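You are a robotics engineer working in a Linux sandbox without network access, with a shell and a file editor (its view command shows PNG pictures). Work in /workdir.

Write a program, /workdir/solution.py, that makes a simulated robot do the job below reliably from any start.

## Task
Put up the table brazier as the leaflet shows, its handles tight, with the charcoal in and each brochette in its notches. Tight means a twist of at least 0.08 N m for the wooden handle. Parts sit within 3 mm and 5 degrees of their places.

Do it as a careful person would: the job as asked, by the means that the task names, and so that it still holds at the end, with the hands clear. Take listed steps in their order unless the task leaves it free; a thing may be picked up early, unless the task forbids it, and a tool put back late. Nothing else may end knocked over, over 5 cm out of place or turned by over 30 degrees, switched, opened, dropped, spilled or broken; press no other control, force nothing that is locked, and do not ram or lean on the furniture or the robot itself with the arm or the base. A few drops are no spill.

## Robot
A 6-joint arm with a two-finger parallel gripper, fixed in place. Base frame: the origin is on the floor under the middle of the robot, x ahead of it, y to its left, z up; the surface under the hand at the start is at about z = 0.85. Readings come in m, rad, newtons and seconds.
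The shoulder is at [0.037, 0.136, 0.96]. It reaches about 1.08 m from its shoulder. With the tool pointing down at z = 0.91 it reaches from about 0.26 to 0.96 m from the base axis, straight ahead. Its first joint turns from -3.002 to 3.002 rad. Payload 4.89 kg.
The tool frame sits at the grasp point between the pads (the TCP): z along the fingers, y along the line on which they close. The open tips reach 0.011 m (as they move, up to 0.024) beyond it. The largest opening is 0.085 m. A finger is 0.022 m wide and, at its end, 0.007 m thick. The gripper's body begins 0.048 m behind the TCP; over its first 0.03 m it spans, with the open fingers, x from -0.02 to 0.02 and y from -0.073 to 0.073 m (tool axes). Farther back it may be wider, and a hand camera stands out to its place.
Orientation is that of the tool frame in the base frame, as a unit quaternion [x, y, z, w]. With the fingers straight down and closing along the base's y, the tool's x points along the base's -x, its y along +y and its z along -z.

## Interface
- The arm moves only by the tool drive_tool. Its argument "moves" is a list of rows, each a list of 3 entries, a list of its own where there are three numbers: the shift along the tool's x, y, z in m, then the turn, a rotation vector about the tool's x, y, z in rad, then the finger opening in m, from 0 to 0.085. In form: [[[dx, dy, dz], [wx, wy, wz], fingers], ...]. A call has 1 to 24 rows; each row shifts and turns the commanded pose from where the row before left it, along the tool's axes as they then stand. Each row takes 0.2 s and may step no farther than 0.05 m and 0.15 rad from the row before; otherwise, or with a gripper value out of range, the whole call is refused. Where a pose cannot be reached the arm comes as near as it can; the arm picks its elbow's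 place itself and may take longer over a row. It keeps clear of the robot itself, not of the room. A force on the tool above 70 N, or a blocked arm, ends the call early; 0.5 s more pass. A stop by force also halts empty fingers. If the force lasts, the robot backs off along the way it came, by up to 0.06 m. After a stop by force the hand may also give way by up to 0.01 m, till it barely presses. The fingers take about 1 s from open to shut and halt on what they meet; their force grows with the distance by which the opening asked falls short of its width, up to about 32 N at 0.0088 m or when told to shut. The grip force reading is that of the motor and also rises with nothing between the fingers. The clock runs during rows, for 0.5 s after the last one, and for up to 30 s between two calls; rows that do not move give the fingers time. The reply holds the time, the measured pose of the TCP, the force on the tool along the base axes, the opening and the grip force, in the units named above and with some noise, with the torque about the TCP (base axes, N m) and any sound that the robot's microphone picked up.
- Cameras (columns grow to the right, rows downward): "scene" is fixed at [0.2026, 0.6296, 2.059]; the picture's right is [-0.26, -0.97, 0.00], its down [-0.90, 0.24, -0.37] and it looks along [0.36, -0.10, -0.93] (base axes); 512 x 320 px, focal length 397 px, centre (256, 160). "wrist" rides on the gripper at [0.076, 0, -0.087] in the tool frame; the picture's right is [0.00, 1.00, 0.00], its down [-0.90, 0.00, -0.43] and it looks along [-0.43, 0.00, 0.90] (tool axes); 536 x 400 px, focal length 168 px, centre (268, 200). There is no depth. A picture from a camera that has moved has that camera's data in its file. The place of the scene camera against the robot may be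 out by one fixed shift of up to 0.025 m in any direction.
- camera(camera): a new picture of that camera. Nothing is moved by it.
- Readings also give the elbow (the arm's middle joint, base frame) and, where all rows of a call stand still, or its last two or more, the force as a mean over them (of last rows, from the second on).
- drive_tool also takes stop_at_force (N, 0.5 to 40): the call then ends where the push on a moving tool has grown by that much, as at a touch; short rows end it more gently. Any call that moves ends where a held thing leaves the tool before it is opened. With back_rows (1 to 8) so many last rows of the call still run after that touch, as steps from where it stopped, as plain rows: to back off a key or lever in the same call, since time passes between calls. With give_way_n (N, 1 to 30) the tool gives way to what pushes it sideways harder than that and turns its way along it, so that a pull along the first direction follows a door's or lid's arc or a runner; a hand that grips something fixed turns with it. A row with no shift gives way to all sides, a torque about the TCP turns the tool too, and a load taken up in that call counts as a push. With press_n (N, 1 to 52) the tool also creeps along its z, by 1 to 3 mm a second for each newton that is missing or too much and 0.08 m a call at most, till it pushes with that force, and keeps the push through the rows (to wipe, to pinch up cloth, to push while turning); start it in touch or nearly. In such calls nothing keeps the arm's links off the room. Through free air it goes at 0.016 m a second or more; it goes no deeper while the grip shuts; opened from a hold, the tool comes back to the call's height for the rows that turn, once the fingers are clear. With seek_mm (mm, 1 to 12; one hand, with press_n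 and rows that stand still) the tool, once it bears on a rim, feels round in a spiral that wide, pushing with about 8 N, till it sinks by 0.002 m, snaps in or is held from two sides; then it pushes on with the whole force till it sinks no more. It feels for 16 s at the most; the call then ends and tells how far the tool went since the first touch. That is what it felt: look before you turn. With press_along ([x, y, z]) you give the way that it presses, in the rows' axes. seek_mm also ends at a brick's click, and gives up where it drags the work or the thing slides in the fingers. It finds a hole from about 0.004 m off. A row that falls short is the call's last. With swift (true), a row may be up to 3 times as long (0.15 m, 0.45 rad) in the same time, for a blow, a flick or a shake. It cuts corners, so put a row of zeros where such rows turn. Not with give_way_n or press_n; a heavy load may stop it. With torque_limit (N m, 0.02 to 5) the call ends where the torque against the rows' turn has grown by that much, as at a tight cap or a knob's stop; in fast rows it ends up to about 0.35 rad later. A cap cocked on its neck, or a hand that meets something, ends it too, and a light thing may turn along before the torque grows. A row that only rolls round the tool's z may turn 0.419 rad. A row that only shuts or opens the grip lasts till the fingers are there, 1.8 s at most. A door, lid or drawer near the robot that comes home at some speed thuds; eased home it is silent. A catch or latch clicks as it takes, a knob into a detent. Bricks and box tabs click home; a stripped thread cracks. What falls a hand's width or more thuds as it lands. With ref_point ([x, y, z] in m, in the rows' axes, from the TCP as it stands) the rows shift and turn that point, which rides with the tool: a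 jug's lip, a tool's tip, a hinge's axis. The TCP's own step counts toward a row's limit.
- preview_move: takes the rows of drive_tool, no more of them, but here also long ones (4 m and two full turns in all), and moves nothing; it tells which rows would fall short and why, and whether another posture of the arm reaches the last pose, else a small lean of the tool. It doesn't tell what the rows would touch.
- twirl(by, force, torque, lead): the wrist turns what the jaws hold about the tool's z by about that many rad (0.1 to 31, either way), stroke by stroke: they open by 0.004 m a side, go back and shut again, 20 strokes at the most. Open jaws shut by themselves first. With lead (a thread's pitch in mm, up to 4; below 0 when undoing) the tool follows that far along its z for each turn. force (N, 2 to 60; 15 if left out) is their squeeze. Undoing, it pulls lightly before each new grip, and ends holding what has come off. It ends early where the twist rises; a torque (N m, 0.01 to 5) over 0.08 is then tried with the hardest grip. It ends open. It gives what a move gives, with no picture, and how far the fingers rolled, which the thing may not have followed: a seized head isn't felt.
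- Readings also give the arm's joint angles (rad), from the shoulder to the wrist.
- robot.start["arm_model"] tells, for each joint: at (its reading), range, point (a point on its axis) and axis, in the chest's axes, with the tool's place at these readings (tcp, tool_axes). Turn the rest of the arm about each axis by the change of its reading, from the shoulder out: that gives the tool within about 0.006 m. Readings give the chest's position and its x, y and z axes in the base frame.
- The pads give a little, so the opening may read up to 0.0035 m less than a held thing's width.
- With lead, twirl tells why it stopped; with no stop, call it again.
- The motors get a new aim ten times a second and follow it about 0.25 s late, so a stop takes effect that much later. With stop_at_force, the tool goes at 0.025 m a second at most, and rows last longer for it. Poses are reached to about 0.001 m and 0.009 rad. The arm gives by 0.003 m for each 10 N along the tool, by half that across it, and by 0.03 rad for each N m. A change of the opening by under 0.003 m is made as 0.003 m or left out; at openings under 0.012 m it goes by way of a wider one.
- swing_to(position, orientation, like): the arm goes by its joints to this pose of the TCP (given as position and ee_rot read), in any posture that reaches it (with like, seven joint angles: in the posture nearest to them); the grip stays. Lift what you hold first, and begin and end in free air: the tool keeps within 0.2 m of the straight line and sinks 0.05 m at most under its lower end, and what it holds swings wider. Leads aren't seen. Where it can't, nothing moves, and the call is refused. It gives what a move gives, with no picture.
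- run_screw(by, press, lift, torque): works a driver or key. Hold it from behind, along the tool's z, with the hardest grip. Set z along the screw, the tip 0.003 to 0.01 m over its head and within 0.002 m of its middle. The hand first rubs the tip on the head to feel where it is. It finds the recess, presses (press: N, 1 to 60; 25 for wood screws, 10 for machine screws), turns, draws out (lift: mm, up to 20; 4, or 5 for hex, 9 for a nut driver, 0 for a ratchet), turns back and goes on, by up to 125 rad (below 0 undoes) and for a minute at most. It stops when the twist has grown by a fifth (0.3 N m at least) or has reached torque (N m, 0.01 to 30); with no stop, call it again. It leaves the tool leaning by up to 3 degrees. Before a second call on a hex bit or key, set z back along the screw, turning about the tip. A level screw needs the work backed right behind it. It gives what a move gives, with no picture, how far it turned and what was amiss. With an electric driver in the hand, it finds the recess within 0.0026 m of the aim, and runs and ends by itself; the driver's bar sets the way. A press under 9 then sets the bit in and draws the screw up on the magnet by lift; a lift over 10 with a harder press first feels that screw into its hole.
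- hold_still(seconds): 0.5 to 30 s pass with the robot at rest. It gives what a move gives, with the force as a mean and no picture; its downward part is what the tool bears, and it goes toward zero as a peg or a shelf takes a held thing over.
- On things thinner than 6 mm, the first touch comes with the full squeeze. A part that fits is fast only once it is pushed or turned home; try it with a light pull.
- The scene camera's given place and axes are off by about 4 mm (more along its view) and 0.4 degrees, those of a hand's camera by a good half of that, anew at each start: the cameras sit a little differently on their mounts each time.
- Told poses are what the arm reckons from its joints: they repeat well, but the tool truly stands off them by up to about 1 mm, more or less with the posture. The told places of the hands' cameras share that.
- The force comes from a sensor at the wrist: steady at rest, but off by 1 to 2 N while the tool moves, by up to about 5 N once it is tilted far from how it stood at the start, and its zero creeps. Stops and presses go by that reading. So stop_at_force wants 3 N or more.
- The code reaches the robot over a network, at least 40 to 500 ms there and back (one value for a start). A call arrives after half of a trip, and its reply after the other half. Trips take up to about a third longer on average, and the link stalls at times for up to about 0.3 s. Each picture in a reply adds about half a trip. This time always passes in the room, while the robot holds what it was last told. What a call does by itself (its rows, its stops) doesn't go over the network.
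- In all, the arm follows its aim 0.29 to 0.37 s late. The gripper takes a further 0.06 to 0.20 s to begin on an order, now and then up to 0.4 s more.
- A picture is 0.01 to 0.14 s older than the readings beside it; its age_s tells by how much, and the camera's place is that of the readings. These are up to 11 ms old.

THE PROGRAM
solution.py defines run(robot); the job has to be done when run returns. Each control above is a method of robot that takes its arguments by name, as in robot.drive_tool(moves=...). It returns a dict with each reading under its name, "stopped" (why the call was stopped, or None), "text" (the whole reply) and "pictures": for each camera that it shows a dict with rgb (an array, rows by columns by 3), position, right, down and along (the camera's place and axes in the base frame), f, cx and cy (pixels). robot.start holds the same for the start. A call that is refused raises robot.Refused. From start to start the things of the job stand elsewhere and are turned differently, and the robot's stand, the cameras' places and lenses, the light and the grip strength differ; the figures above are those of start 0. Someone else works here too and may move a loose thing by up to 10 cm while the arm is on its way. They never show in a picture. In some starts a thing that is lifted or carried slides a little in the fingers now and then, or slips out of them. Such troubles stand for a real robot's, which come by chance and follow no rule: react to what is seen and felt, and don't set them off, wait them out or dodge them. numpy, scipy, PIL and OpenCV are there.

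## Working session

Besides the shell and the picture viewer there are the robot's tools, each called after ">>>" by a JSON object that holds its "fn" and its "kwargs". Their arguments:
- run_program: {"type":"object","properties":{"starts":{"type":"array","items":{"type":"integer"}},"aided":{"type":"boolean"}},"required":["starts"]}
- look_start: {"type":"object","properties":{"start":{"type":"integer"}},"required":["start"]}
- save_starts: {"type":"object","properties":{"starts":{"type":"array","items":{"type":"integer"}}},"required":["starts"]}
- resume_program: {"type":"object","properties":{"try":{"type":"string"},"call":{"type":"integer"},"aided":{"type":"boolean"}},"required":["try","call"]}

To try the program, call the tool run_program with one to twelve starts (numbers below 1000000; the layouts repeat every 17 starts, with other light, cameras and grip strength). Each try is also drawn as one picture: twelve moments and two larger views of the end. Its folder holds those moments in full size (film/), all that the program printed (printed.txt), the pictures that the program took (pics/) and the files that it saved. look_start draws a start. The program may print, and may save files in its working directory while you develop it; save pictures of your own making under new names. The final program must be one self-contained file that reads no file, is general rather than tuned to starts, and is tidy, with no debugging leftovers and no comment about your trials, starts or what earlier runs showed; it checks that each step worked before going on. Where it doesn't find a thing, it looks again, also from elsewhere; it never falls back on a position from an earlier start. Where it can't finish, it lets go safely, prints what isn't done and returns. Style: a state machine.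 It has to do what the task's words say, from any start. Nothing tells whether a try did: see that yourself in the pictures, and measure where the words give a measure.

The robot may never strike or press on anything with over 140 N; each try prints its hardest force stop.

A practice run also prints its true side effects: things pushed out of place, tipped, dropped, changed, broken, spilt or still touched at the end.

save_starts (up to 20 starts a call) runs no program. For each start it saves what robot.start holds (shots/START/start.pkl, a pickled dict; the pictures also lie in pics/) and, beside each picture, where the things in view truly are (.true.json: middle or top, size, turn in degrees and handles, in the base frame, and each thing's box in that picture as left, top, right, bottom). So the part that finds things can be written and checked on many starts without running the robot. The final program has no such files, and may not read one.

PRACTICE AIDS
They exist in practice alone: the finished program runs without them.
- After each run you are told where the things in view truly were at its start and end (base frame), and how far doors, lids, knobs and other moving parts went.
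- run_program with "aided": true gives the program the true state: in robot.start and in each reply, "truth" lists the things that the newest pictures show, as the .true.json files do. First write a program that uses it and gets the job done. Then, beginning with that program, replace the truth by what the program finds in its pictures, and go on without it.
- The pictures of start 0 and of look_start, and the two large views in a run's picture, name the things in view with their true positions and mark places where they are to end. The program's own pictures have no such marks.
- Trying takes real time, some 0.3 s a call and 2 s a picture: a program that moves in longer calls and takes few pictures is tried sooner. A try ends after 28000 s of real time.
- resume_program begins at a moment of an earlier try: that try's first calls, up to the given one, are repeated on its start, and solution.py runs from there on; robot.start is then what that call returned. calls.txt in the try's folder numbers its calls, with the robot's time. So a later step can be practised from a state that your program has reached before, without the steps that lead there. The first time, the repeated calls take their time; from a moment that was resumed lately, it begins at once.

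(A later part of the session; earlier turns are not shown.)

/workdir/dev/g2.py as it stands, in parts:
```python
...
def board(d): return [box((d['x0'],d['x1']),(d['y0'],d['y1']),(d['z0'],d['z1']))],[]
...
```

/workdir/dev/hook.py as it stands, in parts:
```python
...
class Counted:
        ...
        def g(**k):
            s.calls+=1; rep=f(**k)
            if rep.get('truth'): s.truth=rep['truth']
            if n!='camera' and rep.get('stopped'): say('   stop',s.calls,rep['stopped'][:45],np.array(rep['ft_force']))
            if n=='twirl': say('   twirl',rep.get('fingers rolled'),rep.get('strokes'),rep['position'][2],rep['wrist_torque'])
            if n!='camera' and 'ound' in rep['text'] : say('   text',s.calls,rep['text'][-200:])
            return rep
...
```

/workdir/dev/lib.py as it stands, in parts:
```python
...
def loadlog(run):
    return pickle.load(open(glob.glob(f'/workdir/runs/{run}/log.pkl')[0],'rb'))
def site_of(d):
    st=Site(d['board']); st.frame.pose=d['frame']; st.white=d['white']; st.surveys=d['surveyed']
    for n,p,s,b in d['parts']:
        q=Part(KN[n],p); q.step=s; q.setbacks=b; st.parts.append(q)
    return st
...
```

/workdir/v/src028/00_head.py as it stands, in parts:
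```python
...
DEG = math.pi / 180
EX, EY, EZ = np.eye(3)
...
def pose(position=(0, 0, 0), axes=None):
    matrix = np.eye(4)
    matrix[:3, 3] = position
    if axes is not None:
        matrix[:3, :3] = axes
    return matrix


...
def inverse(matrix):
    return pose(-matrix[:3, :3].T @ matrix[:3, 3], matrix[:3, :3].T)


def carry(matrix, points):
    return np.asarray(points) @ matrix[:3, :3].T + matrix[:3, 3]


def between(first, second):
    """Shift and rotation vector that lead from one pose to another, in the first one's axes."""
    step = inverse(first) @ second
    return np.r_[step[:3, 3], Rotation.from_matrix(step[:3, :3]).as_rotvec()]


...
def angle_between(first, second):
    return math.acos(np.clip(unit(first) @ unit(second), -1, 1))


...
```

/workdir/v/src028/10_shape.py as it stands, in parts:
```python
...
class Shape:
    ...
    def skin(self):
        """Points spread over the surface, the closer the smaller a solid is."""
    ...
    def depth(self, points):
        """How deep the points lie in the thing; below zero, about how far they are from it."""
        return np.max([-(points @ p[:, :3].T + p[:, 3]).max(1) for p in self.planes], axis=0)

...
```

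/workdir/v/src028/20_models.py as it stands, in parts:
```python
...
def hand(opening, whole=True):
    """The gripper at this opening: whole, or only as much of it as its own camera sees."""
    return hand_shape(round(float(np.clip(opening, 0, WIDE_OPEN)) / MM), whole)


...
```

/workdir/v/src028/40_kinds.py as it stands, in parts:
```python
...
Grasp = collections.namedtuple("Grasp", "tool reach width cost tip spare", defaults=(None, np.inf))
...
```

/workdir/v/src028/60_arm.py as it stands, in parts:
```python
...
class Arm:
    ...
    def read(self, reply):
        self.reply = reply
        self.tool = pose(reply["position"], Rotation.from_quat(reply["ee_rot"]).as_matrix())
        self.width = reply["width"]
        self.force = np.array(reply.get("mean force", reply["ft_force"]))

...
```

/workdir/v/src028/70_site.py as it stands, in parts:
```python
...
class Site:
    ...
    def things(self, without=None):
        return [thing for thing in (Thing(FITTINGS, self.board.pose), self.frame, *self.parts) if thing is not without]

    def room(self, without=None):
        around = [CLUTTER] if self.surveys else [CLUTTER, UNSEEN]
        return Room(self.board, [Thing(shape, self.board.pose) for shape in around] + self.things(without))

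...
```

>>> {"fn": "run_program", "kwargs": {"starts": [34,35,37,39,40,41,43,44,46,48,49,50]}}

```text
start 34: the program ran to its end; ended at 1989 s after 660 calls; force stops 0; side effects: none; picture: runs/028_start34/film.png
truly, at the start (base frame, m): brazier frame middle [0.642, 0.365, 0.898], turned -90.0 degrees; ash pan middle [0.581, 0.821, 0.87], turned -162.0 degrees; fire grate middle [0.642, 0.665, 0.873], turned 0.0 degrees; charcoal briquette middle [0.528, 0.518, 0.872], turned 165.0 degrees; charcoal briquette middle [0.504, 0.455, 0.86], turned -61.0 degrees; charcoal briquette middle [0.462, 0.309, 0.86], turned 17.0 degrees; charcoal briquette middle [0.494, 0.256, 0.86], turned -150.0 degrees; charcoal briquette middle [0.557, 0.348, 0.872], turned 170.0 degrees; charcoal briquette middle [0.447, 0.36, 0.86], turned 160.0 degrees; end plate middle [0.574, 0.572, 0.892], turned 0.0 degrees; notched side middle [0.743, 0.485, 0.892], turned -90.0 degrees; end plate middle [0.574, 0.156, 0.892], turned 0.0 degrees; notched side middle [0.743, 0.245, 0.892], turned -90.0 degrees; kefta brochette middle [0.665, 0.113, 0.878], turned -90.0 degrees; chicken brochette middle [0.665, 0.035, 0.878], turned -90.0 degrees; pepper brochette middle [0.665, -0.043, 0.878], turned -90.0 degrees
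truly, at the end (base frame, m): brazier frame middle [0.642, 0.365, 0.898], turned -90.0 degrees; ash pan middle [0.642, 0.365, 0.9], turned -90.0 degrees; fire grate middle [0.643, 0.364, 0.919], turned 90.0 degrees; charcoal briquette middle [0.665, 0.365, 0.922], turned 78.0 degrees; charcoal briquette middle [0.619, 0.432, 0.922], turned -33.0 degrees; charcoal briquette middle [0.618, 0.365, 0.922], turned -2.0 degrees; charcoal briquette middle [0.619, 0.296, 0.922], turned -135.0 degrees; charcoal briquette middle [0.667, 0.297, 0.922], turned -176.0 degrees; charcoal briquette middle [0.666, 0.433, 0.922], turned 126.0 degrees; end plate middle [0.642, 0.481, 0.922], turned 0.0 degrees; notched side middle [0.591, 0.365, 0.922], turned -90.0 degrees; end plate middle [0.642, 0.25, 0.922], turned 0.0 degrees; notched side middle [0.692, 0.365, 0.922], turned -90.0 degrees; kefta brochette middle [0.619, 0.28, 0.947], turned -90.0 degrees; chicken brochette middle [0.621, 0.314, 0.947], turned -90.0 degrees; pepper brochette middle [0.62, 0.347, 0.947], turned -90.0 degrees
the brazier is put up
end 660 undone [] t 3042

start 35: the program ran to its end; ended at 2029 s after 703 calls; force stops 0; side effects: none; picture: runs/028_start35/film.png
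truly, at the start (base frame, m): brazier frame middle [0.642, 0.365, 0.898], turned -90.0 degrees; ash pan middle [0.585, 0.86, 0.868], turned 36.0 degrees; fire grate middle [0.592, 0.673, 0.873], turned 19.0 degrees; charcoal briquette middle [0.776, 0.417, 0.866], turned 170.0 degrees; charcoal briquette middle [0.477, 0.468, 0.86], turned -135.0 degrees; charcoal briquette middle [0.483, 0.294, 0.86], turned -95.0 degrees; charcoal briquette middle [0.551, 0.381, 0.872], turned 127.0 degrees; charcoal briquette middle [0.542, 0.275, 0.872], turned -90.0 degrees; charcoal briquette middle [0.507, 0.212, 0.865], turned -77.0 degrees; end plate middle [0.574, 0.572, 0.892], turned 0.0 degrees; notched side middle [0.743, 0.485, 0.892], turned -90.0 degrees; end plate middle [0.574, 0.156, 0.892], turned 0.0 degrees; notched side middle [0.743, 0.245, 0.892], turned -90.0 degrees; kefta brochette middle [0.665, 0.113, 0.878], turned -90.0 degrees; chicken brochette middle [0.665, 0.035, 0.878], turned -90.0 degrees; pepper brochette middle [0.665, -0.043, 0.878], turned -90.0 degrees
truly, at the end (base frame, m): brazier frame middle [0.642, 0.365, 0.898], turned -90.0 degrees; ash pan middle [0.643, 0.365, 0.9], turned 90.0 degrees; fire grate middle [0.642, 0.365, 0.919], turned 90.0 degrees; charcoal briquette middle [0.619, 0.365, 0.922], turned 167.0 degrees; charcoal briquette middle [0.665, 0.433, 0.922], turned -140.0 degrees; charcoal briquette middle [0.619, 0.297, 0.922], turned -99.0 degrees; charcoal briquette middle [0.666, 0.365, 0.922], turned 117.0 degrees; charcoal briquette middle [0.666, 0.297, 0.922], turned -88.0 degrees; charcoal briquette middle [0.619, 0.433, 0.922], turned -42.0 degrees; end plate middle [0.642, 0.481, 0.922], turned 0.0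 degrees; notched side middle [0.692, 0.365, 0.922], turned -90.0 degrees; end plate middle [0.642, 0.249, 0.922], turned 0.0 degrees; notched side middle [0.591, 0.365, 0.922], turned -90.0 degrees; kefta brochette middle [0.62, 0.28, 0.947], turned -90.0 degrees; chicken brochette middle [0.619, 0.314, 0.947], turned -90.0 degrees; pepper brochette middle [0.62, 0.348, 0.947], turned -90.0 degrees
73 step 0 CHECK the ash pan is off its place by 1.6 mm and 0.5 degrees
the brazier is put up
end 703 undone [] t 3028

start 37: the program ran to its end; ended at 1713 s after 668 calls; force stops 0; side effects: none; picture: runs/028_start37/film.png
truly, at the start (base frame, m): brazier frame middle [0.742, 0.365, 0.898], turned -90.0 degrees; ash pan middle [0.671, 0.777, 0.87], turned 174.0 degrees; fire grate middle [0.742, 0.665, 0.873], turned 0.0 degrees; charcoal briquette middle [0.595, 0.531, 0.864], turned 89.0 degrees; charcoal briquette middle [0.572, 0.437, 0.86], turned 60.0 degrees; charcoal briquette middle [0.552, 0.314, 0.86], turned -15.0 degrees; charcoal briquette middle [0.581, 0.251, 0.86], turned 102.0 degrees; charcoal briquette middle [0.648, 0.368, 0.872], turned 141.0 degrees; charcoal briquette middle [0.591, 0.386, 0.86], turned -142.0 degrees; end plate middle [0.674, 0.572, 0.892], turned 0.0 degrees; notched side middle [0.843, 0.485, 0.892], turned -90.0 degrees; end plate middle [0.674, 0.156, 0.892], turned 0.0 degrees; notched side middle [0.843, 0.245, 0.892], turned -90.0 degrees; kefta brochette middle [0.765, 0.113, 0.878], turned -90.0 degrees; chicken brochette middle [0.765, 0.035, 0.878], turned -90.0 degrees; pepper brochette middle [0.765, -0.043, 0.878], turned -90.0 degrees
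truly, at the end (base frame, m): brazier frame middle [0.742, 0.365, 0.898], turned -90.0 degrees; ash pan middle [0.743, 0.364, 0.9], turned -90.0 degrees; fire grate middle [0.741, 0.365, 0.919], turned 90.0 degrees; charcoal briquette middle [0.718, 0.432, 0.922], turned -11.0 degrees; charcoal briquette middle [0.764, 0.433, 0.922], turned 43.0 degrees; charcoal briquette middle [0.717, 0.365, 0.922], turned -30.0 degrees; charcoal briquette middle [0.718, 0.296, 0.922], turned 97.0 degrees; charcoal briquette middle [0.764, 0.297, 0.922], turned 135.0 degrees; charcoal briquette middle [0.764, 0.364, 0.922], turned -160.0 degrees; end plate middle [0.741, 0.48, 0.922], turned 0.0 degrees; notched side middle [0.691, 0.365, 0.922], turned -90.0 degrees; end plate middle [0.741, 0.249, 0.922], turned 0.0 degrees; notched side middle [0.792, 0.365, 0.922], turned -90.0 degrees; kefta brochette middle [0.72, 0.28, 0.947], turned -90.0 degrees; chicken brochette middle [0.721, 0.314, 0.947], turned -90.0 degrees; pepper brochette middle [0.72, 0.348, 0.947], turned -90.0 degrees
the brazier is put up
end 668 undone [] t 2896

start 39: the program ran to its end; ended at 1896 s after 685 calls; force stops 0; side effects: none; picture: runs/028_start39/film.png
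truly, at the start (base frame, m): brazier frame middle [0.692, 0.315, 0.898], turned -90.0 degrees; ash pan middle [0.675, 0.816, 0.867], turned 26.0 degrees; fire grate middle [0.692, 0.615, 0.873], turned 0.0 degrees; charcoal briquette middle [0.588, 0.481, 0.872], turned 72.0 degrees; charcoal briquette middle [0.592, 0.405, 0.872], turned -90.0 degrees; charcoal briquette middle [0.514, 0.305, 0.86], turned 84.0 degrees; charcoal briquette middle [0.513, 0.172, 0.86], turned -46.0 degrees; charcoal briquette middle [0.551, 0.181, 0.864], turned -88.0 degrees; charcoal briquette middle [0.604, 0.335, 0.872], turned -18.0 degrees; end plate middle [0.624, 0.522, 0.892], turned 0.0 degrees; notched side middle [0.793, 0.435, 0.892], turned -90.0 degrees; end plate middle [0.624, 0.106, 0.892], turned 0.0 degrees; notched side middle [0.793, 0.195, 0.892], turned -90.0 degrees; kefta brochette middle [0.715, 0.063, 0.878], turned -90.0 degrees; chicken brochette middle [0.715, -0.015, 0.878], turned -90.0 degrees; pepper brochette middle [0.715, -0.093, 0.878], turned -90.0 degrees
truly, at the end (base frame, m): brazier frame middle [0.692, 0.315, 0.898], turned -90.0 degrees; ash pan middle [0.692, 0.316, 0.9], turned 90.0 degrees; fire grate middle [0.692, 0.315, 0.919], turned 90.0 degrees; charcoal briquette middle [0.716, 0.383, 0.922], turned 10.0 degrees; charcoal briquette middle [0.715, 0.314, 0.922], turned -116.0 degrees; charcoal briquette middle [0.669, 0.247, 0.922], turned 80.0 degrees; charcoal briquette middle [0.668, 0.314, 0.922], turned -59.0 degrees; charcoal briquette middle [0.668, 0.383, 0.922], turned 61.0 degrees; charcoal briquette middle [0.715, 0.246, 0.922], turned -5.0 degrees; end plate middle [0.693, 0.43, 0.922], turned 0.0 degrees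; notched side middle [0.742, 0.314, 0.922], turned -90.0 degrees; end plate middle [0.691, 0.2, 0.922], turned 0.0 degrees; notched side middle [0.641, 0.314, 0.922], turned 90.0 degrees; kefta brochette middle [0.671, 0.23, 0.947], turned -90.0 degrees; chicken brochette middle [0.67, 0.264, 0.947], turned -90.0 degrees; pepper brochette middle [0.67, 0.297, 0.947], turned -90.0 degrees
the brazier is put up
end 685 undone [] t 3112

start 40: the program ran to its end; ended at 1762 s after 690 calls; force stops 0; side effects: none; picture: runs/028_start40/film.png
truly, at the start (base frame, m): brazier frame middle [0.592, 0.315, 0.898], turned -90.0 degrees; ash pan middle [0.58, 0.783, 0.87], turned 115.0 degrees; fire grate middle [0.525, 0.598, 0.873], turned 171.0 degrees; charcoal briquette middle [0.739, 0.582, 0.864], turned 84.0 degrees; charcoal briquette middle [0.413, 0.42, 0.86], turned 172.0 degrees; charcoal briquette middle [0.488, 0.255, 0.872], turned 18.0 degrees; charcoal briquette middle [0.41, 0.168, 0.86], turned -147.0 degrees; charcoal briquette middle [0.409, 0.343, 0.86], turned -105.0 degrees; charcoal briquette middle [0.436, 0.24, 0.86], turned 102.0 degrees; end plate middle [0.524, 0.522, 0.892], turned 0.0 degrees; notched side middle [0.693, 0.435, 0.892], turned -90.0 degrees; end plate middle [0.524, 0.106, 0.892], turned 0.0 degrees; notched side middle [0.693, 0.195, 0.892], turned -90.0 degrees; kefta brochette middle [0.615, 0.063, 0.878], turned -90.0 degrees; chicken brochette middle [0.615, -0.015, 0.878], turned -90.0 degrees; pepper brochette middle [0.615, -0.093, 0.878], turned -90.0 degrees
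truly, at the end (base frame, m): brazier frame middle [0.592, 0.315, 0.898], turned -90.0 degrees; ash pan middle [0.592, 0.316, 0.9], turned 91.0 degrees; fire grate middle [0.593, 0.315, 0.919], turned -90.0 degrees; charcoal briquette middle [0.569, 0.385, 0.922], turned 97.0 degrees; charcoal briquette middle [0.616, 0.384, 0.922], turned 162.0 degrees; charcoal briquette middle [0.616, 0.248, 0.922], turned 15.0 degrees; charcoal briquette middle [0.569, 0.246, 0.922], turned -140.0 degrees; charcoal briquette middle [0.568, 0.315, 0.922], turned -133.0 degrees; charcoal briquette middle [0.616, 0.316, 0.922], turned 85.0 degrees; end plate middle [0.591, 0.43, 0.922], turned 0.0 degrees; notched side middle [0.541, 0.315, 0.922], turned -90.0 degrees; end plate middle [0.591, 0.201, 0.922], turned 0.0 degrees; notched side middle [0.642, 0.315, 0.922], turned -90.0 degrees; kefta brochette middle [0.57, 0.23, 0.947], turned -90.0 degrees; chicken brochette middle [0.571, 0.265, 0.947], turned -90.0 degrees; pepper brochette middle [0.57, 0.298, 0.947], turned -90.0 degrees
246 step 7 SET the briquette is not in the fingers
630 step 18 PICK the chicken brochette has been moved
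the brazier is put up
end 690 undone [] t 2895

start 41: the program ran to its end; ended at 1886 s after 742 calls; force stops 0; side effects: none; picture: runs/028_start41/film.png
truly, at the start (base frame, m): brazier frame middle [0.692, 0.365, 0.898], turned -90.0 degrees; ash pan middle [0.661, 0.836, 0.87], turned 146.0 degrees; fire grate middle [0.692, 0.665, 0.873], turned 0.0 degrees; charcoal briquette middle [0.598, 0.195, 0.872], turned 69.0 degrees; charcoal briquette middle [0.529, 0.449, 0.86], turned -4.0 degrees; charcoal briquette middle [0.557, 0.393, 0.865], turned -123.0 degrees; charcoal briquette middle [0.526, 0.314, 0.86], turned -80.0 degrees; charcoal briquette middle [0.605, 0.336, 0.872], turned 85.0 degrees; charcoal briquette middle [0.545, 0.241, 0.86], turned 56.0 degrees; end plate middle [0.624, 0.572, 0.892], turned 0.0 degrees; notched side middle [0.793, 0.485, 0.892], turned -90.0 degrees; end plate middle [0.624, 0.156, 0.892], turned 0.0 degrees; notched side middle [0.793, 0.245, 0.892], turned -90.0 degrees; kefta brochette middle [0.715, 0.113, 0.878], turned -90.0 degrees; chicken brochette middle [0.715, 0.035, 0.878], turned -90.0 degrees; pepper brochette middle [0.716, -0.043, 0.878], turned -90.0 degrees
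truly, at the end (base frame, m): brazier frame middle [0.692, 0.365, 0.898], turned -90.0 degrees; ash pan middle [0.691, 0.366, 0.9], turned 90.0 degrees; fire grate middle [0.692, 0.365, 0.919], turned 90.0 degrees; charcoal briquette middle [0.669, 0.432, 0.922], turned -46.0 degrees; charcoal briquette middle [0.716, 0.433, 0.922], turned -4.0 degrees; charcoal briquette middle [0.668, 0.365, 0.922], turned -128.0 degrees; charcoal briquette middle [0.715, 0.364, 0.922], turned -95.0 degrees; charcoal briquette middle [0.715, 0.296, 0.922], turned 96.0 degrees; charcoal briquette middle [0.668, 0.297, 0.922], turned 74.0 degrees; end plate middle [0.692, 0.48, 0.922], turned 0.0 degrees; notched side middle [0.742, 0.365, 0.922], turned -90.0 degrees; end plate middle [0.692, 0.249, 0.922], turned 0.0 degrees; notched side middle [0.642, 0.366, 0.922], turned -90.0 degrees; kefta brochette middle [0.67, 0.28, 0.947], turned -90.0 degrees; chicken brochette middle [0.67, 0.314, 0.947], turned -90.0 degrees; pepper brochette middle [0.67, 0.349, 0.947], turned -90.0 degrees
97 step 0 CHECK the ash pan is off its place by 1.6 mm and 0.1 degrees
237 step 5 PICK the briquette has been moved
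306 step 7 EXAMINE the briquette is not where it was
the brazier is put up
end 742 undone [] t 2978

start 43: the program crashed; ended at 940 s after 369 calls; force stops 0; side effects: none; picture: runs/028_start43/film.png
truly, at the start (base frame, m): brazier frame middle [0.742, 0.365, 0.898], turned -90.0 degrees; ash pan middle [0.687, 0.849, 0.869], turned -57.0 degrees; fire grate middle [0.714, 0.674, 0.873], turned -178.0 degrees; charcoal briquette middle [0.649, 0.5, 0.872], turned 169.0 degrees; charcoal briquette middle [0.642, 0.455, 0.872], turned -90.0 degrees; charcoal briquette middle [0.603, 0.377, 0.864], turned -90.0 degrees; charcoal briquette middle [0.546, 0.39, 0.86], turned 2.0 degrees; charcoal briquette middle [0.557, 0.298, 0.86], turned 103.0 degrees; charcoal briquette middle [0.566, 0.224, 0.86], turned 133.0 degrees; end plate middle [0.674, 0.572, 0.892], turned 0.0 degrees; notched side middle [0.843, 0.485, 0.892], turned -90.0 degrees; end plate middle [0.674, 0.156, 0.892], turned 0.0 degrees; notched side middle [0.843, 0.245, 0.892], turned -90.0 degrees; kefta brochette middle [0.765, 0.113, 0.878], turned -90.0 degrees; chicken brochette middle [0.765, 0.035, 0.878], turned -90.0 degrees; pepper brochette middle [0.765, -0.043, 0.878], turned -90.0 degrees
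truly, at the end (base frame, m): brazier frame middle [0.742, 0.365, 0.898], turned -90.0 degrees; ash pan middle [0.742, 0.365, 0.9], turned -90.0 degrees; fire grate middle [0.742, 0.364, 0.919], turned -90.0 degrees; charcoal briquette middle [0.699, 0.517, 0.872], turned -180.0 degrees; charcoal briquette middle [0.765, 0.297, 0.922], turned -121.0 degrees; charcoal briquette middle [0.72, 0.364, 0.922], turned 155.0 degrees; charcoal briquette middle [0.766, 0.364, 0.922], turned 89.0 degrees; charcoal briquette middle [0.72, 0.296, 0.922], turned 149.0 degrees; end plate middle [0.674, 0.572, 0.892], turned 0.0 degrees; notched side middle [0.843, 0.485, 0.892], turned -90.0 degrees; end plate middle [0.674, 0.156, 0.892], turned 0.0 degrees; notched side middle [0.843, 0.245, 0.892], turned -90.0 degrees; kefta brochette middle [0.766, 0.113, 0.878], turned -90.0 degrees; chicken brochette middle [0.766, 0.035, 0.878], turned -90.0 degrees; pepper brochette middle [0.766, -0.043, 0.878], turned -90.0 degrees; pepper brochette middle [0.766, -0.082, 0.878], turned -90.0 degrees
48 step 0 PICK the ash pan has been moved
87 step 0 CARRY the arm did not get through (stopped in row 5: the held thing left the tool; the commanded pose is now the mea
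185 step 3 EXAMINE the briquette is not where it was
205 step 3 PICK the arm did not get through (stopped in row 14: the force on the tool changed by as much as was asked; the com
276 step 5 CARRY the arm did not get through (stopped in row 8: the held thing left the tool; the commanded pose is now the mea
354 step 7 PICK the arm did not get through (stopped in row 14: the force on the tool changed by as much as was asked; the com
364 step 7 PICK the arm did not get through (stopped in row 14: the force on the tool changed by as much as was asked; the com
end 369 undone [7, 8, 9, 10, 11, 12, 13, 14, 15, 16, 17, 18, 19] t 1783
Traceback (most recent call last):
  File "solution.py", line 2106, in run
    pl=job.plan; say(robot.calls,'step',job.step,p.kind.name,carry(inverse(job.site.board.pose),p.middle)*1e3,'tilt %.0f'%(angle_between(p.pose[:3,2],EZ)/DEG),'merit %.2f'%job.site.merit(p.kind,p.pose,job.views,job.site.things(p)),'plan %.1f lean %d final %d'%(pl.cost,angle_between(pl.pick.tool[:3,2],-EZ)/DEG,pl.final),err(p),'t %.0f'%(time.time()-t0))
                                                                                                                                                                                                                                                                                           ~~~~~~~~~~~~^^^^^^
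TypeError: 'NoneType' object is not subscriptable

start 44: the program ran to its end; ended at 1745 s after 686 calls; force stops 0; side effects: none; picture: runs/028_start44/film.png
truly, at the start (base frame, m): brazier frame middle [0.692, 0.365, 0.898], turned -90.0 degrees; ash pan middle [0.697, 0.864, 0.868], turned 98.0 degrees; fire grate middle [0.652, 0.667, 0.873], turned -3.0 degrees; charcoal briquette middle [0.559, 0.521, 0.866], turned -48.0 degrees; charcoal briquette middle [0.592, 0.455, 0.872], turned -90.0 degrees; charcoal briquette middle [0.544, 0.21, 0.864], turned -86.0 degrees; charcoal briquette middle [0.516, 0.309, 0.86], turned -158.0 degrees; charcoal briquette middle [0.495, 0.213, 0.86], turned -64.0 degrees; charcoal briquette middle [0.542, 0.372, 0.86], turned -81.0 degrees; end plate middle [0.624, 0.572, 0.892], turned 0.0 degrees; notched side middle [0.793, 0.485, 0.892], turned -90.0 degrees; end plate middle [0.624, 0.156, 0.892], turned 0.0 degrees; notched side middle [0.793, 0.245, 0.892], turned -90.0 degrees; kefta brochette middle [0.715, 0.113, 0.878], turned -90.0 degrees; chicken brochette middle [0.715, 0.035, 0.878], turned -90.0 degrees; pepper brochette middle [0.715, -0.043, 0.878], turned -90.0 degrees
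truly, at the end (base frame, m): brazier frame middle [0.692, 0.365, 0.898], turned -90.0 degrees; ash pan middle [0.692, 0.364, 0.9], turned 90.0 degrees; fire grate middle [0.692, 0.364, 0.919], turned 90.0 degrees; charcoal briquette middle [0.667, 0.364, 0.922], turned -42.0 degrees; charcoal briquette middle [0.715, 0.365, 0.922], turned -125.0 degrees; charcoal briquette middle [0.669, 0.432, 0.922], turned 19.0 degrees; charcoal briquette middle [0.715, 0.432, 0.922], turned -145.0 degrees; charcoal briquette middle [0.668, 0.295, 0.922], turned -54.0 degrees; charcoal briquette middle [0.715, 0.296, 0.922], turned -70.0 degrees; end plate middle [0.691, 0.48, 0.922], turned 0.0 degrees; notched side middle [0.641, 0.364, 0.922], turned -90.0 degrees; end plate middle [0.691, 0.249, 0.922], turned 0.0 degrees; notched side middle [0.742, 0.364, 0.922], turned -90.0 degrees; kefta brochette middle [0.67, 0.279, 0.947], turned -90.0 degrees; chicken brochette middle [0.67, 0.314, 0.947], turned -90.0 degrees; pepper brochette middle [0.669, 0.348, 0.947], turned -90.0 degrees
48 step 0 PICK the ash pan has been moved
the brazier is put up
end 686 undone [] t 2914

start 46: the program ran to its end; ended at 1852 s after 698 calls; force stops 0; side effects: none; picture: runs/028_start46/film.png
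truly, at the start (base frame, m): brazier frame middle [0.692, 0.365, 0.898], turned -90.0 degrees; ash pan middle [0.666, 0.831, 0.87], turned 12.0 degrees; fire grate middle [0.692, 0.665, 0.873], turned 0.0 degrees; charcoal briquette middle [0.592, 0.515, 0.872], turned -90.0 degrees; charcoal briquette middle [0.543, 0.478, 0.86], turned -41.0 degrees; charcoal briquette middle [0.592, 0.299, 0.872], turned 126.0 degrees; charcoal briquette middle [0.545, 0.36, 0.86], turned -126.0 degrees; charcoal briquette middle [0.507, 0.298, 0.86], turned 110.0 degrees; charcoal briquette middle [0.527, 0.219, 0.86], turned 30.0 degrees; end plate middle [0.624, 0.572, 0.892], turned 0.0 degrees; notched side middle [0.793, 0.485, 0.892], turned -90.0 degrees; end plate middle [0.624, 0.156, 0.892], turned 0.0 degrees; notched side middle [0.793, 0.245, 0.892], turned -90.0 degrees; kefta brochette middle [0.715, 0.113, 0.878], turned -90.0 degrees; chicken brochette middle [0.715, 0.035, 0.878], turned -90.0 degrees; pepper brochette middle [0.715, -0.043, 0.878], turned -90.0 degrees
truly, at the end (base frame, m): brazier frame middle [0.692, 0.365, 0.898], turned -90.0 degrees; ash pan middle [0.692, 0.363, 0.9], turned 90.0 degrees; fire grate middle [0.693, 0.365, 0.919], turned 90.0 degrees; charcoal briquette middle [0.717, 0.433, 0.922], turned -164.0 degrees; charcoal briquette middle [0.669, 0.365, 0.922], turned -54.0 degrees; charcoal briquette middle [0.717, 0.297, 0.922], turned 123.0 degrees; charcoal briquette middle [0.717, 0.365, 0.922], turned -132.0 degrees; charcoal briquette middle [0.67, 0.434, 0.922], turned 109.0 degrees; charcoal briquette middle [0.669, 0.297, 0.922], turned 40.0 degrees; end plate middle [0.691, 0.48, 0.922], turned 0.0 degrees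; notched side middle [0.642, 0.365, 0.922], turned -90.0 degrees; end plate middle [0.692, 0.249, 0.922], turned 0.0 degrees; notched side middle [0.742, 0.366, 0.922], turned -90.0 degrees; kefta brochette middle [0.67, 0.28, 0.947], turned -90.0 degrees; chicken brochette middle [0.67, 0.313, 0.947], turned -90.0 degrees; pepper brochette middle [0.67, 0.348, 0.947], turned -90.0 degrees
74 step 0 CHECK the ash pan is off its place by 1.5 mm and 0.6 degrees
269 step 7 EXAMINE the briquette is not where it was
the brazier is put up
end 698 undone [] t 2937

start 48: the program ran to its end; ended at 1895 s after 732 calls; force stops 0; side effects: none; picture: runs/028_start48/film.png
truly, at the start (base frame, m): brazier frame middle [0.592, 0.315, 0.898], turned -90.0 degrees; ash pan middle [0.592, 0.73, 0.87], turned 0.0 degrees; fire grate middle [0.592, 0.615, 0.873], turned 0.0 degrees; charcoal briquette middle [0.492, 0.465, 0.872], turned -90.0 degrees; charcoal briquette middle [0.399, 0.422, 0.86], turned -154.0 degrees; charcoal briquette middle [0.44, 0.324, 0.86], turned -163.0 degrees; charcoal briquette middle [0.397, 0.267, 0.86], turned 138.0 degrees; charcoal briquette middle [0.507, 0.299, 0.872], turned -100.0 degrees; charcoal briquette middle [0.489, 0.206, 0.872], turned -163.0 degrees; end plate middle [0.524, 0.522, 0.892], turned 0.0 degrees; notched side middle [0.693, 0.435, 0.892], turned -90.0 degrees; end plate middle [0.524, 0.106, 0.892], turned 0.0 degrees; notched side middle [0.693, 0.195, 0.892], turned -90.0 degrees; kefta brochette middle [0.615, 0.063, 0.878], turned -90.0 degrees; chicken brochette middle [0.616, -0.015, 0.878], turned -90.0 degrees; pepper brochette middle [0.616, -0.093, 0.878], turned -90.0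 degrees
truly, at the end (base frame, m): brazier frame middle [0.592, 0.315, 0.898], turned -90.0 degrees; ash pan middle [0.592, 0.316, 0.9], turned 90.0 degrees; fire grate middle [0.592, 0.315, 0.919], turned 90.0 degrees; charcoal briquette middle [0.615, 0.383, 0.922], turned -169.0 degrees; charcoal briquette middle [0.567, 0.383, 0.922], turned -157.0 degrees; charcoal briquette middle [0.569, 0.247, 0.922], turned -166.0 degrees; charcoal briquette middle [0.568, 0.315, 0.922], turned 114.0 degrees; charcoal briquette middle [0.616, 0.247, 0.922], turned -83.0 degrees; charcoal briquette middle [0.616, 0.315, 0.922], turned -179.0 degrees; end plate middle [0.591, 0.431, 0.922], turned 0.0 degrees; notched side middle [0.542, 0.315, 0.922], turned -90.0 degrees; end plate middle [0.592, 0.2, 0.922], turned 0.0 degrees; notched side middle [0.642, 0.316, 0.922], turned -90.0 degrees; kefta brochette middle [0.57, 0.231, 0.947], turned -90.0 degrees; chicken brochette middle [0.569, 0.264, 0.947], turned -90.0 degrees; pepper brochette middle [0.569, 0.299, 0.947], turned -90.0 degrees
72 step 0 CHECK the ash pan is off its place by 2.7 mm and 0.1 degrees
272 step 7 CARRY the arm did not get through (stopped in row 10: the held thing left the tool; the commanded pose is now the me
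685 step 19 CARRY the arm did not get through (stopped in row 5: the held thing left the tool; the commanded pose is now the mea
the brazier is put up
end 732 undone [] t 3118

start 49: the program ran to its end; ended at 1677 s after 705 calls; force stops 0; side effects: none; picture: runs/028_start49/film.png
truly, at the start (base frame, m): brazier frame middle [0.642, 0.415, 0.898], turned -90.0 degrees; ash pan middle [0.561, 0.888, 0.869], turned 179.0 degrees; fire grate middle [0.642, 0.715, 0.873], turned 0.0 degrees; charcoal briquette middle [0.538, 0.577, 0.872], turned -93.0 degrees; charcoal briquette middle [0.489, 0.462, 0.86], turned -61.0 degrees; charcoal briquette middle [0.478, 0.375, 0.86], turned -35.0 degrees; charcoal briquette middle [0.536, 0.331, 0.872], turned 45.0 degrees; charcoal briquette middle [0.456, 0.269, 0.86], turned 28.0 degrees; charcoal briquette middle [0.542, 0.265, 0.872], turned -90.0 degrees; end plate middle [0.574, 0.622, 0.892], turned 0.0 degrees; notched side middle [0.743, 0.535, 0.892], turned -90.0 degrees; end plate middle [0.574, 0.206, 0.892], turned 0.0 degrees; notched side middle [0.743, 0.295, 0.892], turned -90.0 degrees; kefta brochette middle [0.665, 0.163, 0.878], turned -90.0 degrees; chicken brochette middle [0.665, 0.085, 0.878], turned -90.0 degrees; pepper brochette middle [0.665, 0.007, 0.878], turned -90.0 degrees
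truly, at the end (base frame, m): brazier frame middle [0.642, 0.415, 0.898], turned -90.0 degrees; ash pan middle [0.642, 0.415, 0.9], turned 90.0 degrees; fire grate middle [0.642, 0.415, 0.919], turned 90.0 degrees; charcoal briquette middle [0.665, 0.483, 0.922], turned -144.0 degrees; charcoal briquette middle [0.666, 0.416, 0.922], turned -75.0 degrees; charcoal briquette middle [0.618, 0.415, 0.922], turned -61.0 degrees; charcoal briquette middle [0.666, 0.347, 0.922], turned 43.0 degrees; charcoal briquette middle [0.618, 0.483, 0.922], turned 42.0 degrees; charcoal briquette middle [0.619, 0.348, 0.922], turned -132.0 degrees; end plate middle [0.642, 0.529, 0.922], turned 0.0 degrees; notched side middle [0.693, 0.415, 0.922], turned -90.0 degrees; end plate middle [0.642, 0.3, 0.922], turned 0.0 degrees; notched side middle [0.48, 0.536, 0.851], turned -90.0 degrees; kefta brochette middle [0.666, 0.163, 0.878], turned -90.0 degrees; chicken brochette middle [0.666, 0.085, 0.878], turned -90.0 degrees; pepper brochette middle [0.666, 0.007, 0.878], turned -90.0 degrees
48 step 0 PICK the ash pan has been moved
405 step 11 SET the notched side does not go into its place
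426 step 11 EXAMINE the notched side is not where it was
459 step 11 PICK the arm did not get through (stopped in row 16: the force on the tool changed by as much as was asked; the com
509 step 11 PICK the arm did not get through (stopped in row 16: the force on the tool changed by as much as was asked; the com
517 step 11 PICK the arm did not get through (stopped in row 16: the force on the tool changed by as much as was asked; the com
525 step 11 PICK the arm did not get through (stopped in row 16: the force on the tool changed by as much as was asked; the com
574 step 11 PICK the arm did not get through (stopped in row 16: the force on the tool changed by as much as was asked; the com
582 step 11 PICK the arm did not get through (stopped in row 16: the force on the tool changed by as much as was asked; the com
590 step 11 PICK the arm did not get through (stopped in row 16: the force on the tool changed by as much as was asked; the com
622 step 11 PICK the arm did not get through (stopped in row 16: the force on the tool changed by as much as was asked; the com
630 step 11 PICK the arm did not get through (stopped in row 16: the force on the tool changed by as much as was asked; the com
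638 step 11 PICK the arm did not get through (stopped in row 16: the force on the tool changed by as much as was asked; the com
687 step 11 PICK the arm did not get through (stopped in row 16: the force on the tool changed by as much as was asked; the com
695 step 11 PICK the arm did not get through (stopped in row 16: the force on the tool changed by as much as was asked; the com
703 step 11 PICK the arm did not get through (stopped in row 16: the force on the tool changed by as much as was asked; the com
not done: notched side, handle, handle, kefta brochette, chicken brochette, pepper brochette, pepper brochette, chicken brochette, kefta brochette
end 705 undone [11, 12, 13, 14, 15, 16, 17, 18, 19] t 2767

start 50: the program ran to its end; ended at 1866 s after 695 calls; force stops 0; side effects: none; picture: runs/028_start50/film.png
truly, at the start (base frame, m): brazier frame middle [0.742, 0.365, 0.898], turned -90.0 degrees; ash pan middle [0.721, 0.844, 0.869], turned 50.0 degrees; fire grate middle [0.742, 0.665, 0.873], turned 0.0 degrees; charcoal briquette middle [0.642, 0.515, 0.872], turned -90.0 degrees; charcoal briquette middle [0.648, 0.469, 0.872], turned -97.0 degrees; charcoal briquette middle [0.574, 0.252, 0.86], turned 67.0 degrees; charcoal briquette middle [0.636, 0.391, 0.872], turned 141.0 degrees; charcoal briquette middle [0.581, 0.343, 0.86], turned 97.0 degrees; charcoal briquette middle [0.631, 0.278, 0.872], turned -91.0 degrees; end plate middle [0.674, 0.572, 0.892], turned 0.0 degrees; notched side middle [0.843, 0.485, 0.892], turned -90.0 degrees; end plate middle [0.674, 0.156, 0.892], turned 0.0 degrees; notched side middle [0.843, 0.245, 0.892], turned -90.0 degrees; kefta brochette middle [0.765, 0.113, 0.878],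 turned -90.0 degrees; chicken brochette middle [0.765, 0.035, 0.878], turned -90.0 degrees; pepper brochette middle [0.766, -0.043, 0.878], turned -90.0 degrees
truly, at the end (base frame, m): brazier frame middle [0.742, 0.365, 0.898], turned -90.0 degrees; ash pan middle [0.743, 0.366, 0.9], turned 91.0 degrees; fire grate middle [0.742, 0.365, 0.919], turned 90.0 degrees; charcoal briquette middle [0.719, 0.365, 0.922], turned 161.0 degrees; charcoal briquette middle [0.766, 0.432, 0.922], turned -84.0 degrees; charcoal briquette middle [0.719, 0.432, 0.922], turned 85.0 degrees; charcoal briquette middle [0.766, 0.365, 0.922], turned 116.0 degrees; charcoal briquette middle [0.718, 0.296, 0.922], turned 97.0 degrees; charcoal briquette middle [0.766, 0.297, 0.922], turned -92.0 degrees; end plate middle [0.742, 0.48, 0.922], turned 0.0 degrees; notched side middle [0.692, 0.366, 0.922], turned -90.0 degrees; end plate middle [0.741, 0.25, 0.922], turned 0.0 degrees; notched side middle [0.792, 0.364, 0.922], turned -90.0 degrees; kefta brochette middle [0.721, 0.28, 0.947], turned -90.0 degrees; chicken brochette middle [0.721, 0.314, 0.947], turned -90.0 degrees; pepper brochette middle [0.72, 0.348, 0.947], turned -90.0 degrees
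50 step 0 PICK the arm did not get through (stopped in row 7: the held thing left the tool; the commanded pose is now the mea
the brazier is put up
end 695 undone [] t 2988
```

```bash
cd /workdir; cat dev/vb.sh; dev/vb.sh 028_start49 375 600 | cut -c1-170
```

```text
#!/bin/bash
# vb.sh run from to
echo "== $1"; awk -v a=$2 -v b=$3 '{n=0; for(i=1;i<=3;i++) if($i ~ /^[0-9]+$/){n=$i;break}} n>=a && n<=b' /workdir/runs/$1/verbose.txt | grep -v "^   stop" | sed 's/notched side/S/; s/the arm did not get through//; s/; the commanded.*//' | cut -c1-135
== 028_start49
375 step 11 S [ 100.7 -120.1   30.3] tilt 2 merit 0.64 plan 2.1 lean 2 final 1  t 1790
   held 384 [-0.  -0.1  0. ] [0. 0.] sup 0.80 w 2.7 f 38 
   held 388 [-0.   0.2  0. ] [-0. -0.] sup 0.85 w 2.7 f 38 
   lower 392 h 38.6 drift [0.  0.1 0. ] off [ 0.5 -0.1]
   held 394 [ 0.  -0.2  0. ] [-0. -0.] sup 0.81 w 2.7 f 38 
   lower 398 h 38.4 drift [-0.   0.2  0. ] off [-0.  -0.3]
   held 400 [ 0.  -0.1  0. ] [-0.  0.] sup 0.81 w 2.7 f 37 
   lower 404 h 38.0 drift [0. 0. 0.] off [ 0.4 -0.4]
!! 405 SET the S does not go into its place
   held 407 [0. 0. 0.] [-0. -0.] sup 0.81 w 2.7 f 38 
   held 409 [-0.   0.3 -0. ] [0. 0.] sup 0.86 w 2.7 f 37 
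   lower 416 h 1.4 drift [0. 0. 0.] off [0.6 0.2]
!! 426 EXAMINE the S is not where it was
440 step 11 S [-138.9  120.    -3.4] tilt 74 merit 0.73 plan 27.5 lean 10 final 0  t 1983
drag 451
455 step 11 S [-162.3  120.8  -10.5] tilt 90 merit 0.76 plan 12.4 lean 0 final 0  t 2064
!! 459 PICK  (stopped in row 16: the force on the tool changed by as much as was asked
survey 500 [] [642.  415.5 892.4] t 2180
504 step 11 S [-162.4  121.   -10.3] tilt 90 merit 0.73 plan 12.2 lean 0 final 0  t 2193
!! 509 PICK  (stopped in row 16: the force on the tool changed by as much as was asked
514 step 11 S [-162.2  120.8  -10.3] tilt 90 merit 0.73 plan 13.7 lean 0 final 0  t 2223
!! 517 PICK  (stopped in row 16: the force on the tool changed by as much as was asked
522 step 11 S [-162.2  121.   -10.5] tilt 90 merit 0.76 plan 17.0 lean 0 final 0  t 2246
!! 525 PICK  (stopped in row 16: the force on the tool changed by as much as was asked
survey 565 [] [642.  415.5 892.4] t 2352
570 step 11 S [-162.2  120.8  -10.4] tilt 90 merit 0.74 plan 16.2 lean 0 final 0  t 2373
!! 574 PICK  (stopped in row 16: the force on the tool changed by as much as was asked
579 step 11 S [-162.2  120.8  -10.5] tilt 90 merit 0.76 plan 18.7 lean 0 final 0  t 2405
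!! 582 PICK  (stopped in row 16: the force on the tool changed by as much as was asked
587 step 11 S [-162.2  120.7  -10.5] tilt 90 merit 0.75 plan 18.9 lean 0 final 0  t 2435
!! 590 PICK  (stopped in row 16: the force on the tool changed by as much as was asked
```

```bash
cd /workdir; cat dev/t53.py; grep -E "stop (459|509|517|525|574|39[0-9])" runs/028_start49/verbose.txt; python3 dev/t53.py 028_start49 384 388 394 457
```

```text
exec(open('/workdir/dev/lib.py').read())
np.set_printoptions(precision=1)
# t53 run calls... : looks with the current part overlaid
L=loadlog(sys.argv[1]); ims=[]
for c in map(int,sys.argv[2:]):
    e=min(looks(L),key=lambda e:abs(e['call']-c)); d=e['snap']; st=site_of(d); v=view_of(e); B=inverse(st.board.pose)
    p=st.parts[d['part']] if d['part'] is not None else None
    if p and d['hold'] is not None: p.pose=e['tool']@d['hold']
    u,w=v.pixels(p.middle)[0] if p else (268,200); u=int(np.clip(u,170,366)); w=int(np.clip(w,120,280))
    ims.append(overlay(v,[p] if p else [],st.things(p),crop=(u-170,w-120,u+170,w+120),s=1.25,label=f'{e["state"]} {e["call"]}'))
    if p: print(e['call'],e['state'],carry(B,p.middle)*1e3,'x',(B@p.pose)[:3,0]*100,'up',(B@p.pose)[:3,2]*100,[(carry(B,x['centre'])*1e3,x['tilt']) for x in e['truth'] or [] if p.kind.name in x['name'] and norm(p.middle-x['centre'])<.07])
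cat(ims,4)
   stop 391 stopped in row 4: the force on the tool chang [ 0.  -0.3 -1.7]
   stop 392 stopped in row 5: the force on the tool chang [-0.1  0.4 -1.5]
   stop 397 stopped in row 5: the force on the tool chang [ 0.   0.1 -2. ]
   stop 398 stopped in row 5: the force on the tool chang [ 0.1 -0.4 -1.1]
   stop 459 stopped in row 16: the force on the tool chan [-1.3 -0.8  1.4]
   stop 509 stopped in row 16: the force on the tool chan [-0.5 -0.7 -0.1]
   stop 517 stopped in row 16: the force on the tool chan [-0.7 -0.1 -0.1]
   stop 525 stopped in row 16: the force on the tool chan [-0.8 -0.5  0.6]
   stop 574 stopped in row 16: the force on the tool chan [-0.1 -0.6 -0.3]
384 CARRY [ 100.7 -120.    50.1] x [  -0.  -100.     0.2] up [ 3.9  0.2 99.9] []
388 SET [-51.1   0.4 140.7] x [  -0.  -100.    -0.4] up [  0.3  -0.4 100. ] []
394 SET [-50.2   0.  140.9] x [  -0. -100.    0.] up [ -0.2   0.  100. ] []
458 PICK [-162.3  120.8  -10.5] x [  0.1 100.   -0.1] up [100.   -0.1   0. ] []
```

View /workdir/v/o.png

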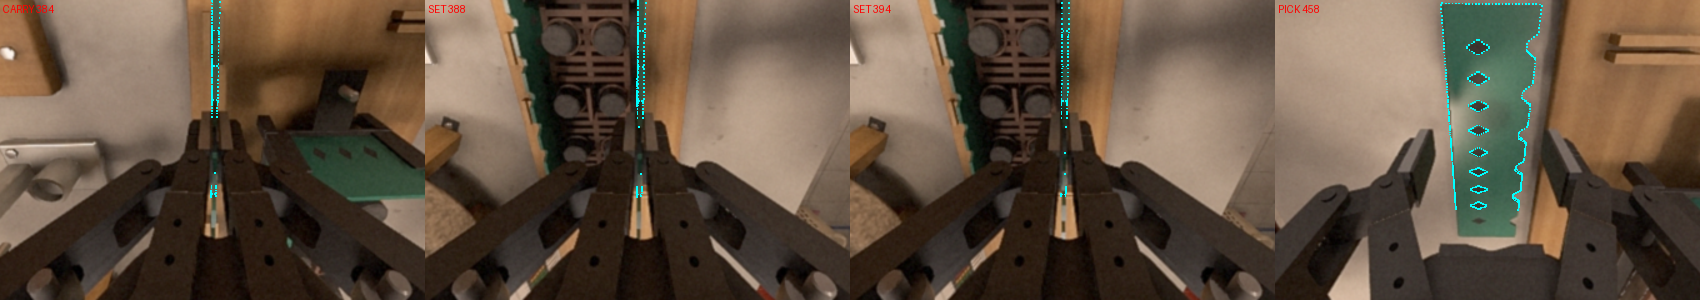

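```bash
cd /workdir; cat > dev/t66.py <<'EOF'
exec(open('/workdir/dev/lib.py').read())
np.set_printoptions(precision=1)
# t66 run : where approaches were stopped
L=loadlog(sys.argv[1]); S=[e for e in L if e['kind']=='state']
for a,b in zip(S,S[1:]):
    if a['state']=='PICK' and b['state']=='RECOVER' and b['snap']['hold'] is None and b['call']-a['call']>2:
        d=b['snap']; st=site_of(d); p=st.parts[d['part']]; B=inverse(st.board.pose); g=Grasp(*d['plan'][1]); goal=p.pose@g.reach; room=st.room(p); op=d['opening']
        P=carry(d['aim'],hand(op).skin); ds=[(t.shape.depth(carry(inverse(t.pose),P)),t) for t in (st.board,*st.things())]; ds.sort(key=lambda x:-x[0].max())
        print(b['call'],p.kind.name,carry(B,p.middle)*1e3,'short',between(d['aim'],goal)[:3]*1e3,'open %.0f'%(op*1e3),'lean %.0f'%(angle_between(goal[:3,2],-EZ)/DEG),'cost %.1f'%d['plan'][2][0],[('self' if t is p else getattr(getattr(t,'kind',0),'name','board' if t is st.board else 'frame' if t is st.frame else 'fit'),round(x.max()*1e3,1),(hand(op).skin[x.argmax()]*1e3).round().tolist()) for x,t in ds[:2]])
EOF
python3 dev/t66.py 028_start49 | cut -c1-220 | head -7; python3 dev/t66.py 028_start43 | cut -c1-220; dev/vb.sh 028_start43 40 370 | grep -v "held\|lower"
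```

```text
48 ash pan [-80.8 473.4   7.1] short [-0.1 -0.1 35.9] open 17 lean 24 cost 0.6 [('self', np.float64(-16.9), [11.0, 16.0, 24.0]), ('board', np.float64(-48.5), [-11.0, -16.0, 24.0])]
459 notched side [-162.3  120.7  -10.4] short [-0.3  0.5  3.8] open 65 lean 0 cost 6.5 [('self', np.float64(-2.5), [-11.0, 32.0, 18.0]), ('board', np.float64(-2.7), [-11.0, 40.0, 18.0])]
509 notched side [-162.3  121.   -10.2] short [-0.1 -0.5  4.9] open 65 lean 0 cost 8.0 [('board', np.float64(-1.7), [11.0, 40.0, 18.0]), ('self', np.float64(-2.2), [-11.0, -32.0, 18.0])]
517 notched side [-162.3  120.8  -10.2] short [-0.3  0.3  5.1] open 65 lean 0 cost 9.0 [('board', np.float64(-1.9), [-11.0, -40.0, 18.0]), ('fit', np.float64(-2.4), [-11.0, -40.0, 18.0])]
525 notched side [-162.2  120.9  -10.6] short [-0.2 -0.6  4.7] open 65 lean 0 cost 10.5 [('board', np.float64(-2.7), [-11.0, -40.0, 18.0]), ('self', np.float64(-3.1), [11.0, -32.0, 18.0])]
574 notched side [-162.3  120.8  -10.3] short [0.2 0.7 5.1] open 65 lean 0 cost 6.1 [('board', np.float64(-1.4), [-11.0, -40.0, 18.0]), ('fit', np.float64(-1.9), [-11.0, -40.0, 18.0])]
582 notched side [-162.3  120.8  -10.5] short [-0.4 -0.3  4. ] open 65 lean 0 cost 7.6 [('board', np.float64(-2.5), [-11.0, -40.0, 18.0]), ('self', np.float64(-2.7), [-11.0, 32.0, 18.0])]
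48 ash pan [-54.  481.9   5.4] short [-0.4 -0.2 35.9] open 17 lean 36 cost 0.8 [('self', np.float64(-16.7), [11.0, -16.0, 24.0]), ('grate', np.float64(-29.2), [11.0, -8.0, 24.0])]
205 briquette [-42.7 152.1  11.4] short [-0.2 -0.2  9.7] open 33 lean 0 cost 8.7 [('frame', np.float64(-2.8), [2.0, -24.0, 20.0]), ('self', np.float64(-4.2), [-0.0, -16.0, 23.0])]
354 briquette [-42.6 152.1  11.1] short [0.2 0.6 9.9] open 33 lean 0 cost 8.8 [('frame', np.float64(-1.8), [-6.0, -24.0, 20.0]), ('self', np.float64(-4.1), [-0.0, 16.0, 23.0])]
364 briquette [-42.5 152.   11.1] short [-0.2 -0.   9.8] open 33 lean 0 cost 10.2 [('frame', np.float64(-2.4), [-6.0, -24.0, 20.0]), ('self', np.float64(-4.4), [-0.0, 16.0, 23.0])]
== 028_start43
44 step 0 ash pan [-54.  481.9   5.4] tilt 5 merit 0.65 plan 7.6 lean 36 final 0  t 794
!! 48 PICK the ash pan has been moved
54 step 0 ash pan [-55.1 484.    6.4] tilt 6 merit 0.74 plan 8.2 lean 36 final 0  t 831
77 step 0 ash pan [-287.2  118.5   -4.3] tilt 0 merit 0.72 plan 0.8 lean 0 final 1  t 916
102 step 0 ash pan [-290.2  107.7   -4.3] tilt 0 merit 0.73 plan 0.8 lean 0 final 1  t 989
   check 123 [ 0.2  0.2 -0.2] 0.3   true None None
128 step 1 grate [-28.4 309.   11.2] tilt 0 merit 0.76 plan 2.0 lean 19 final 1  t 1068
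   check 150 [-0.3 -0.7  0.2] 0.1   true None None
155 step 2 briquette [-99.9  90.2  10.6] tilt 0 merit 0.75 plan 1.4 lean 0 final 1  t 1154
   check 175 [-0.4 -0.3  0.1] 0.0 grate [-0.1 -0.6] true None None
!! 185 EXAMINE the briquette is not where it was
200 step 3 briquette [-43.  152.4  10.6] tilt 0 merit 0.72 plan 11.8 lean 0 final 1  t 1282
!! 205 PICK  (stopped in row 14: the force on the tool changed by as much as was asked
212 step 3 briquette [-184.4  -66.9   -1.4] tilt 0 merit 0.74 plan 0.8 lean 0 final 1  t 1315
   check 236 [ 0.4 -0.4  0.2] 0.0 grate [-0.3 -0.6] true None None
241 step 4 briquette [-195.9   24.7   -1.4] tilt 0 merit 0.81 plan 0.7 lean 0 final 1  t 1392
   check 261 [-0.4 -0.9  0.1] 0.0 grate [-0.4 -0.9] true None None
266 step 5 briquette [-175.6 -141.3   -1.5] tilt 0 merit 0.82 plan 0.7 lean 0 final 1  t 1457
292 step 5 briquette [-77.  -90.1  10.6] tilt 0 merit 0.71 plan 2.1 lean 9 final 1  t 1527
   check 318 [ 1.6 -0.4  0.1] 0.0 grate [ 0.1 -0.7] true None None
322 step 6 briquette [-138.6   11.5    2.6] tilt 89 merit 0.76 plan 6.3 lean 33 final 1  t 1608
   check 345 [ 1.7 -0.6  0.1] 0.0 grate [ 0.  -0.4] true None None
349 step 7 briquette [-42.8 152.   10.6] tilt 0 merit 0.68 plan 11.3 lean 0 final 1  t 1698
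!! 354 PICK  (stopped in row 14: the force on the tool changed by as much as was asked
360 step 7 briquette [-42.5 152.   10.6] tilt 0 merit 0.68 plan 12.7 lean 0 final 1  t 1734
!! 364 PICK  (stopped in row 14: the force on the tool changed by as much as was asked
```

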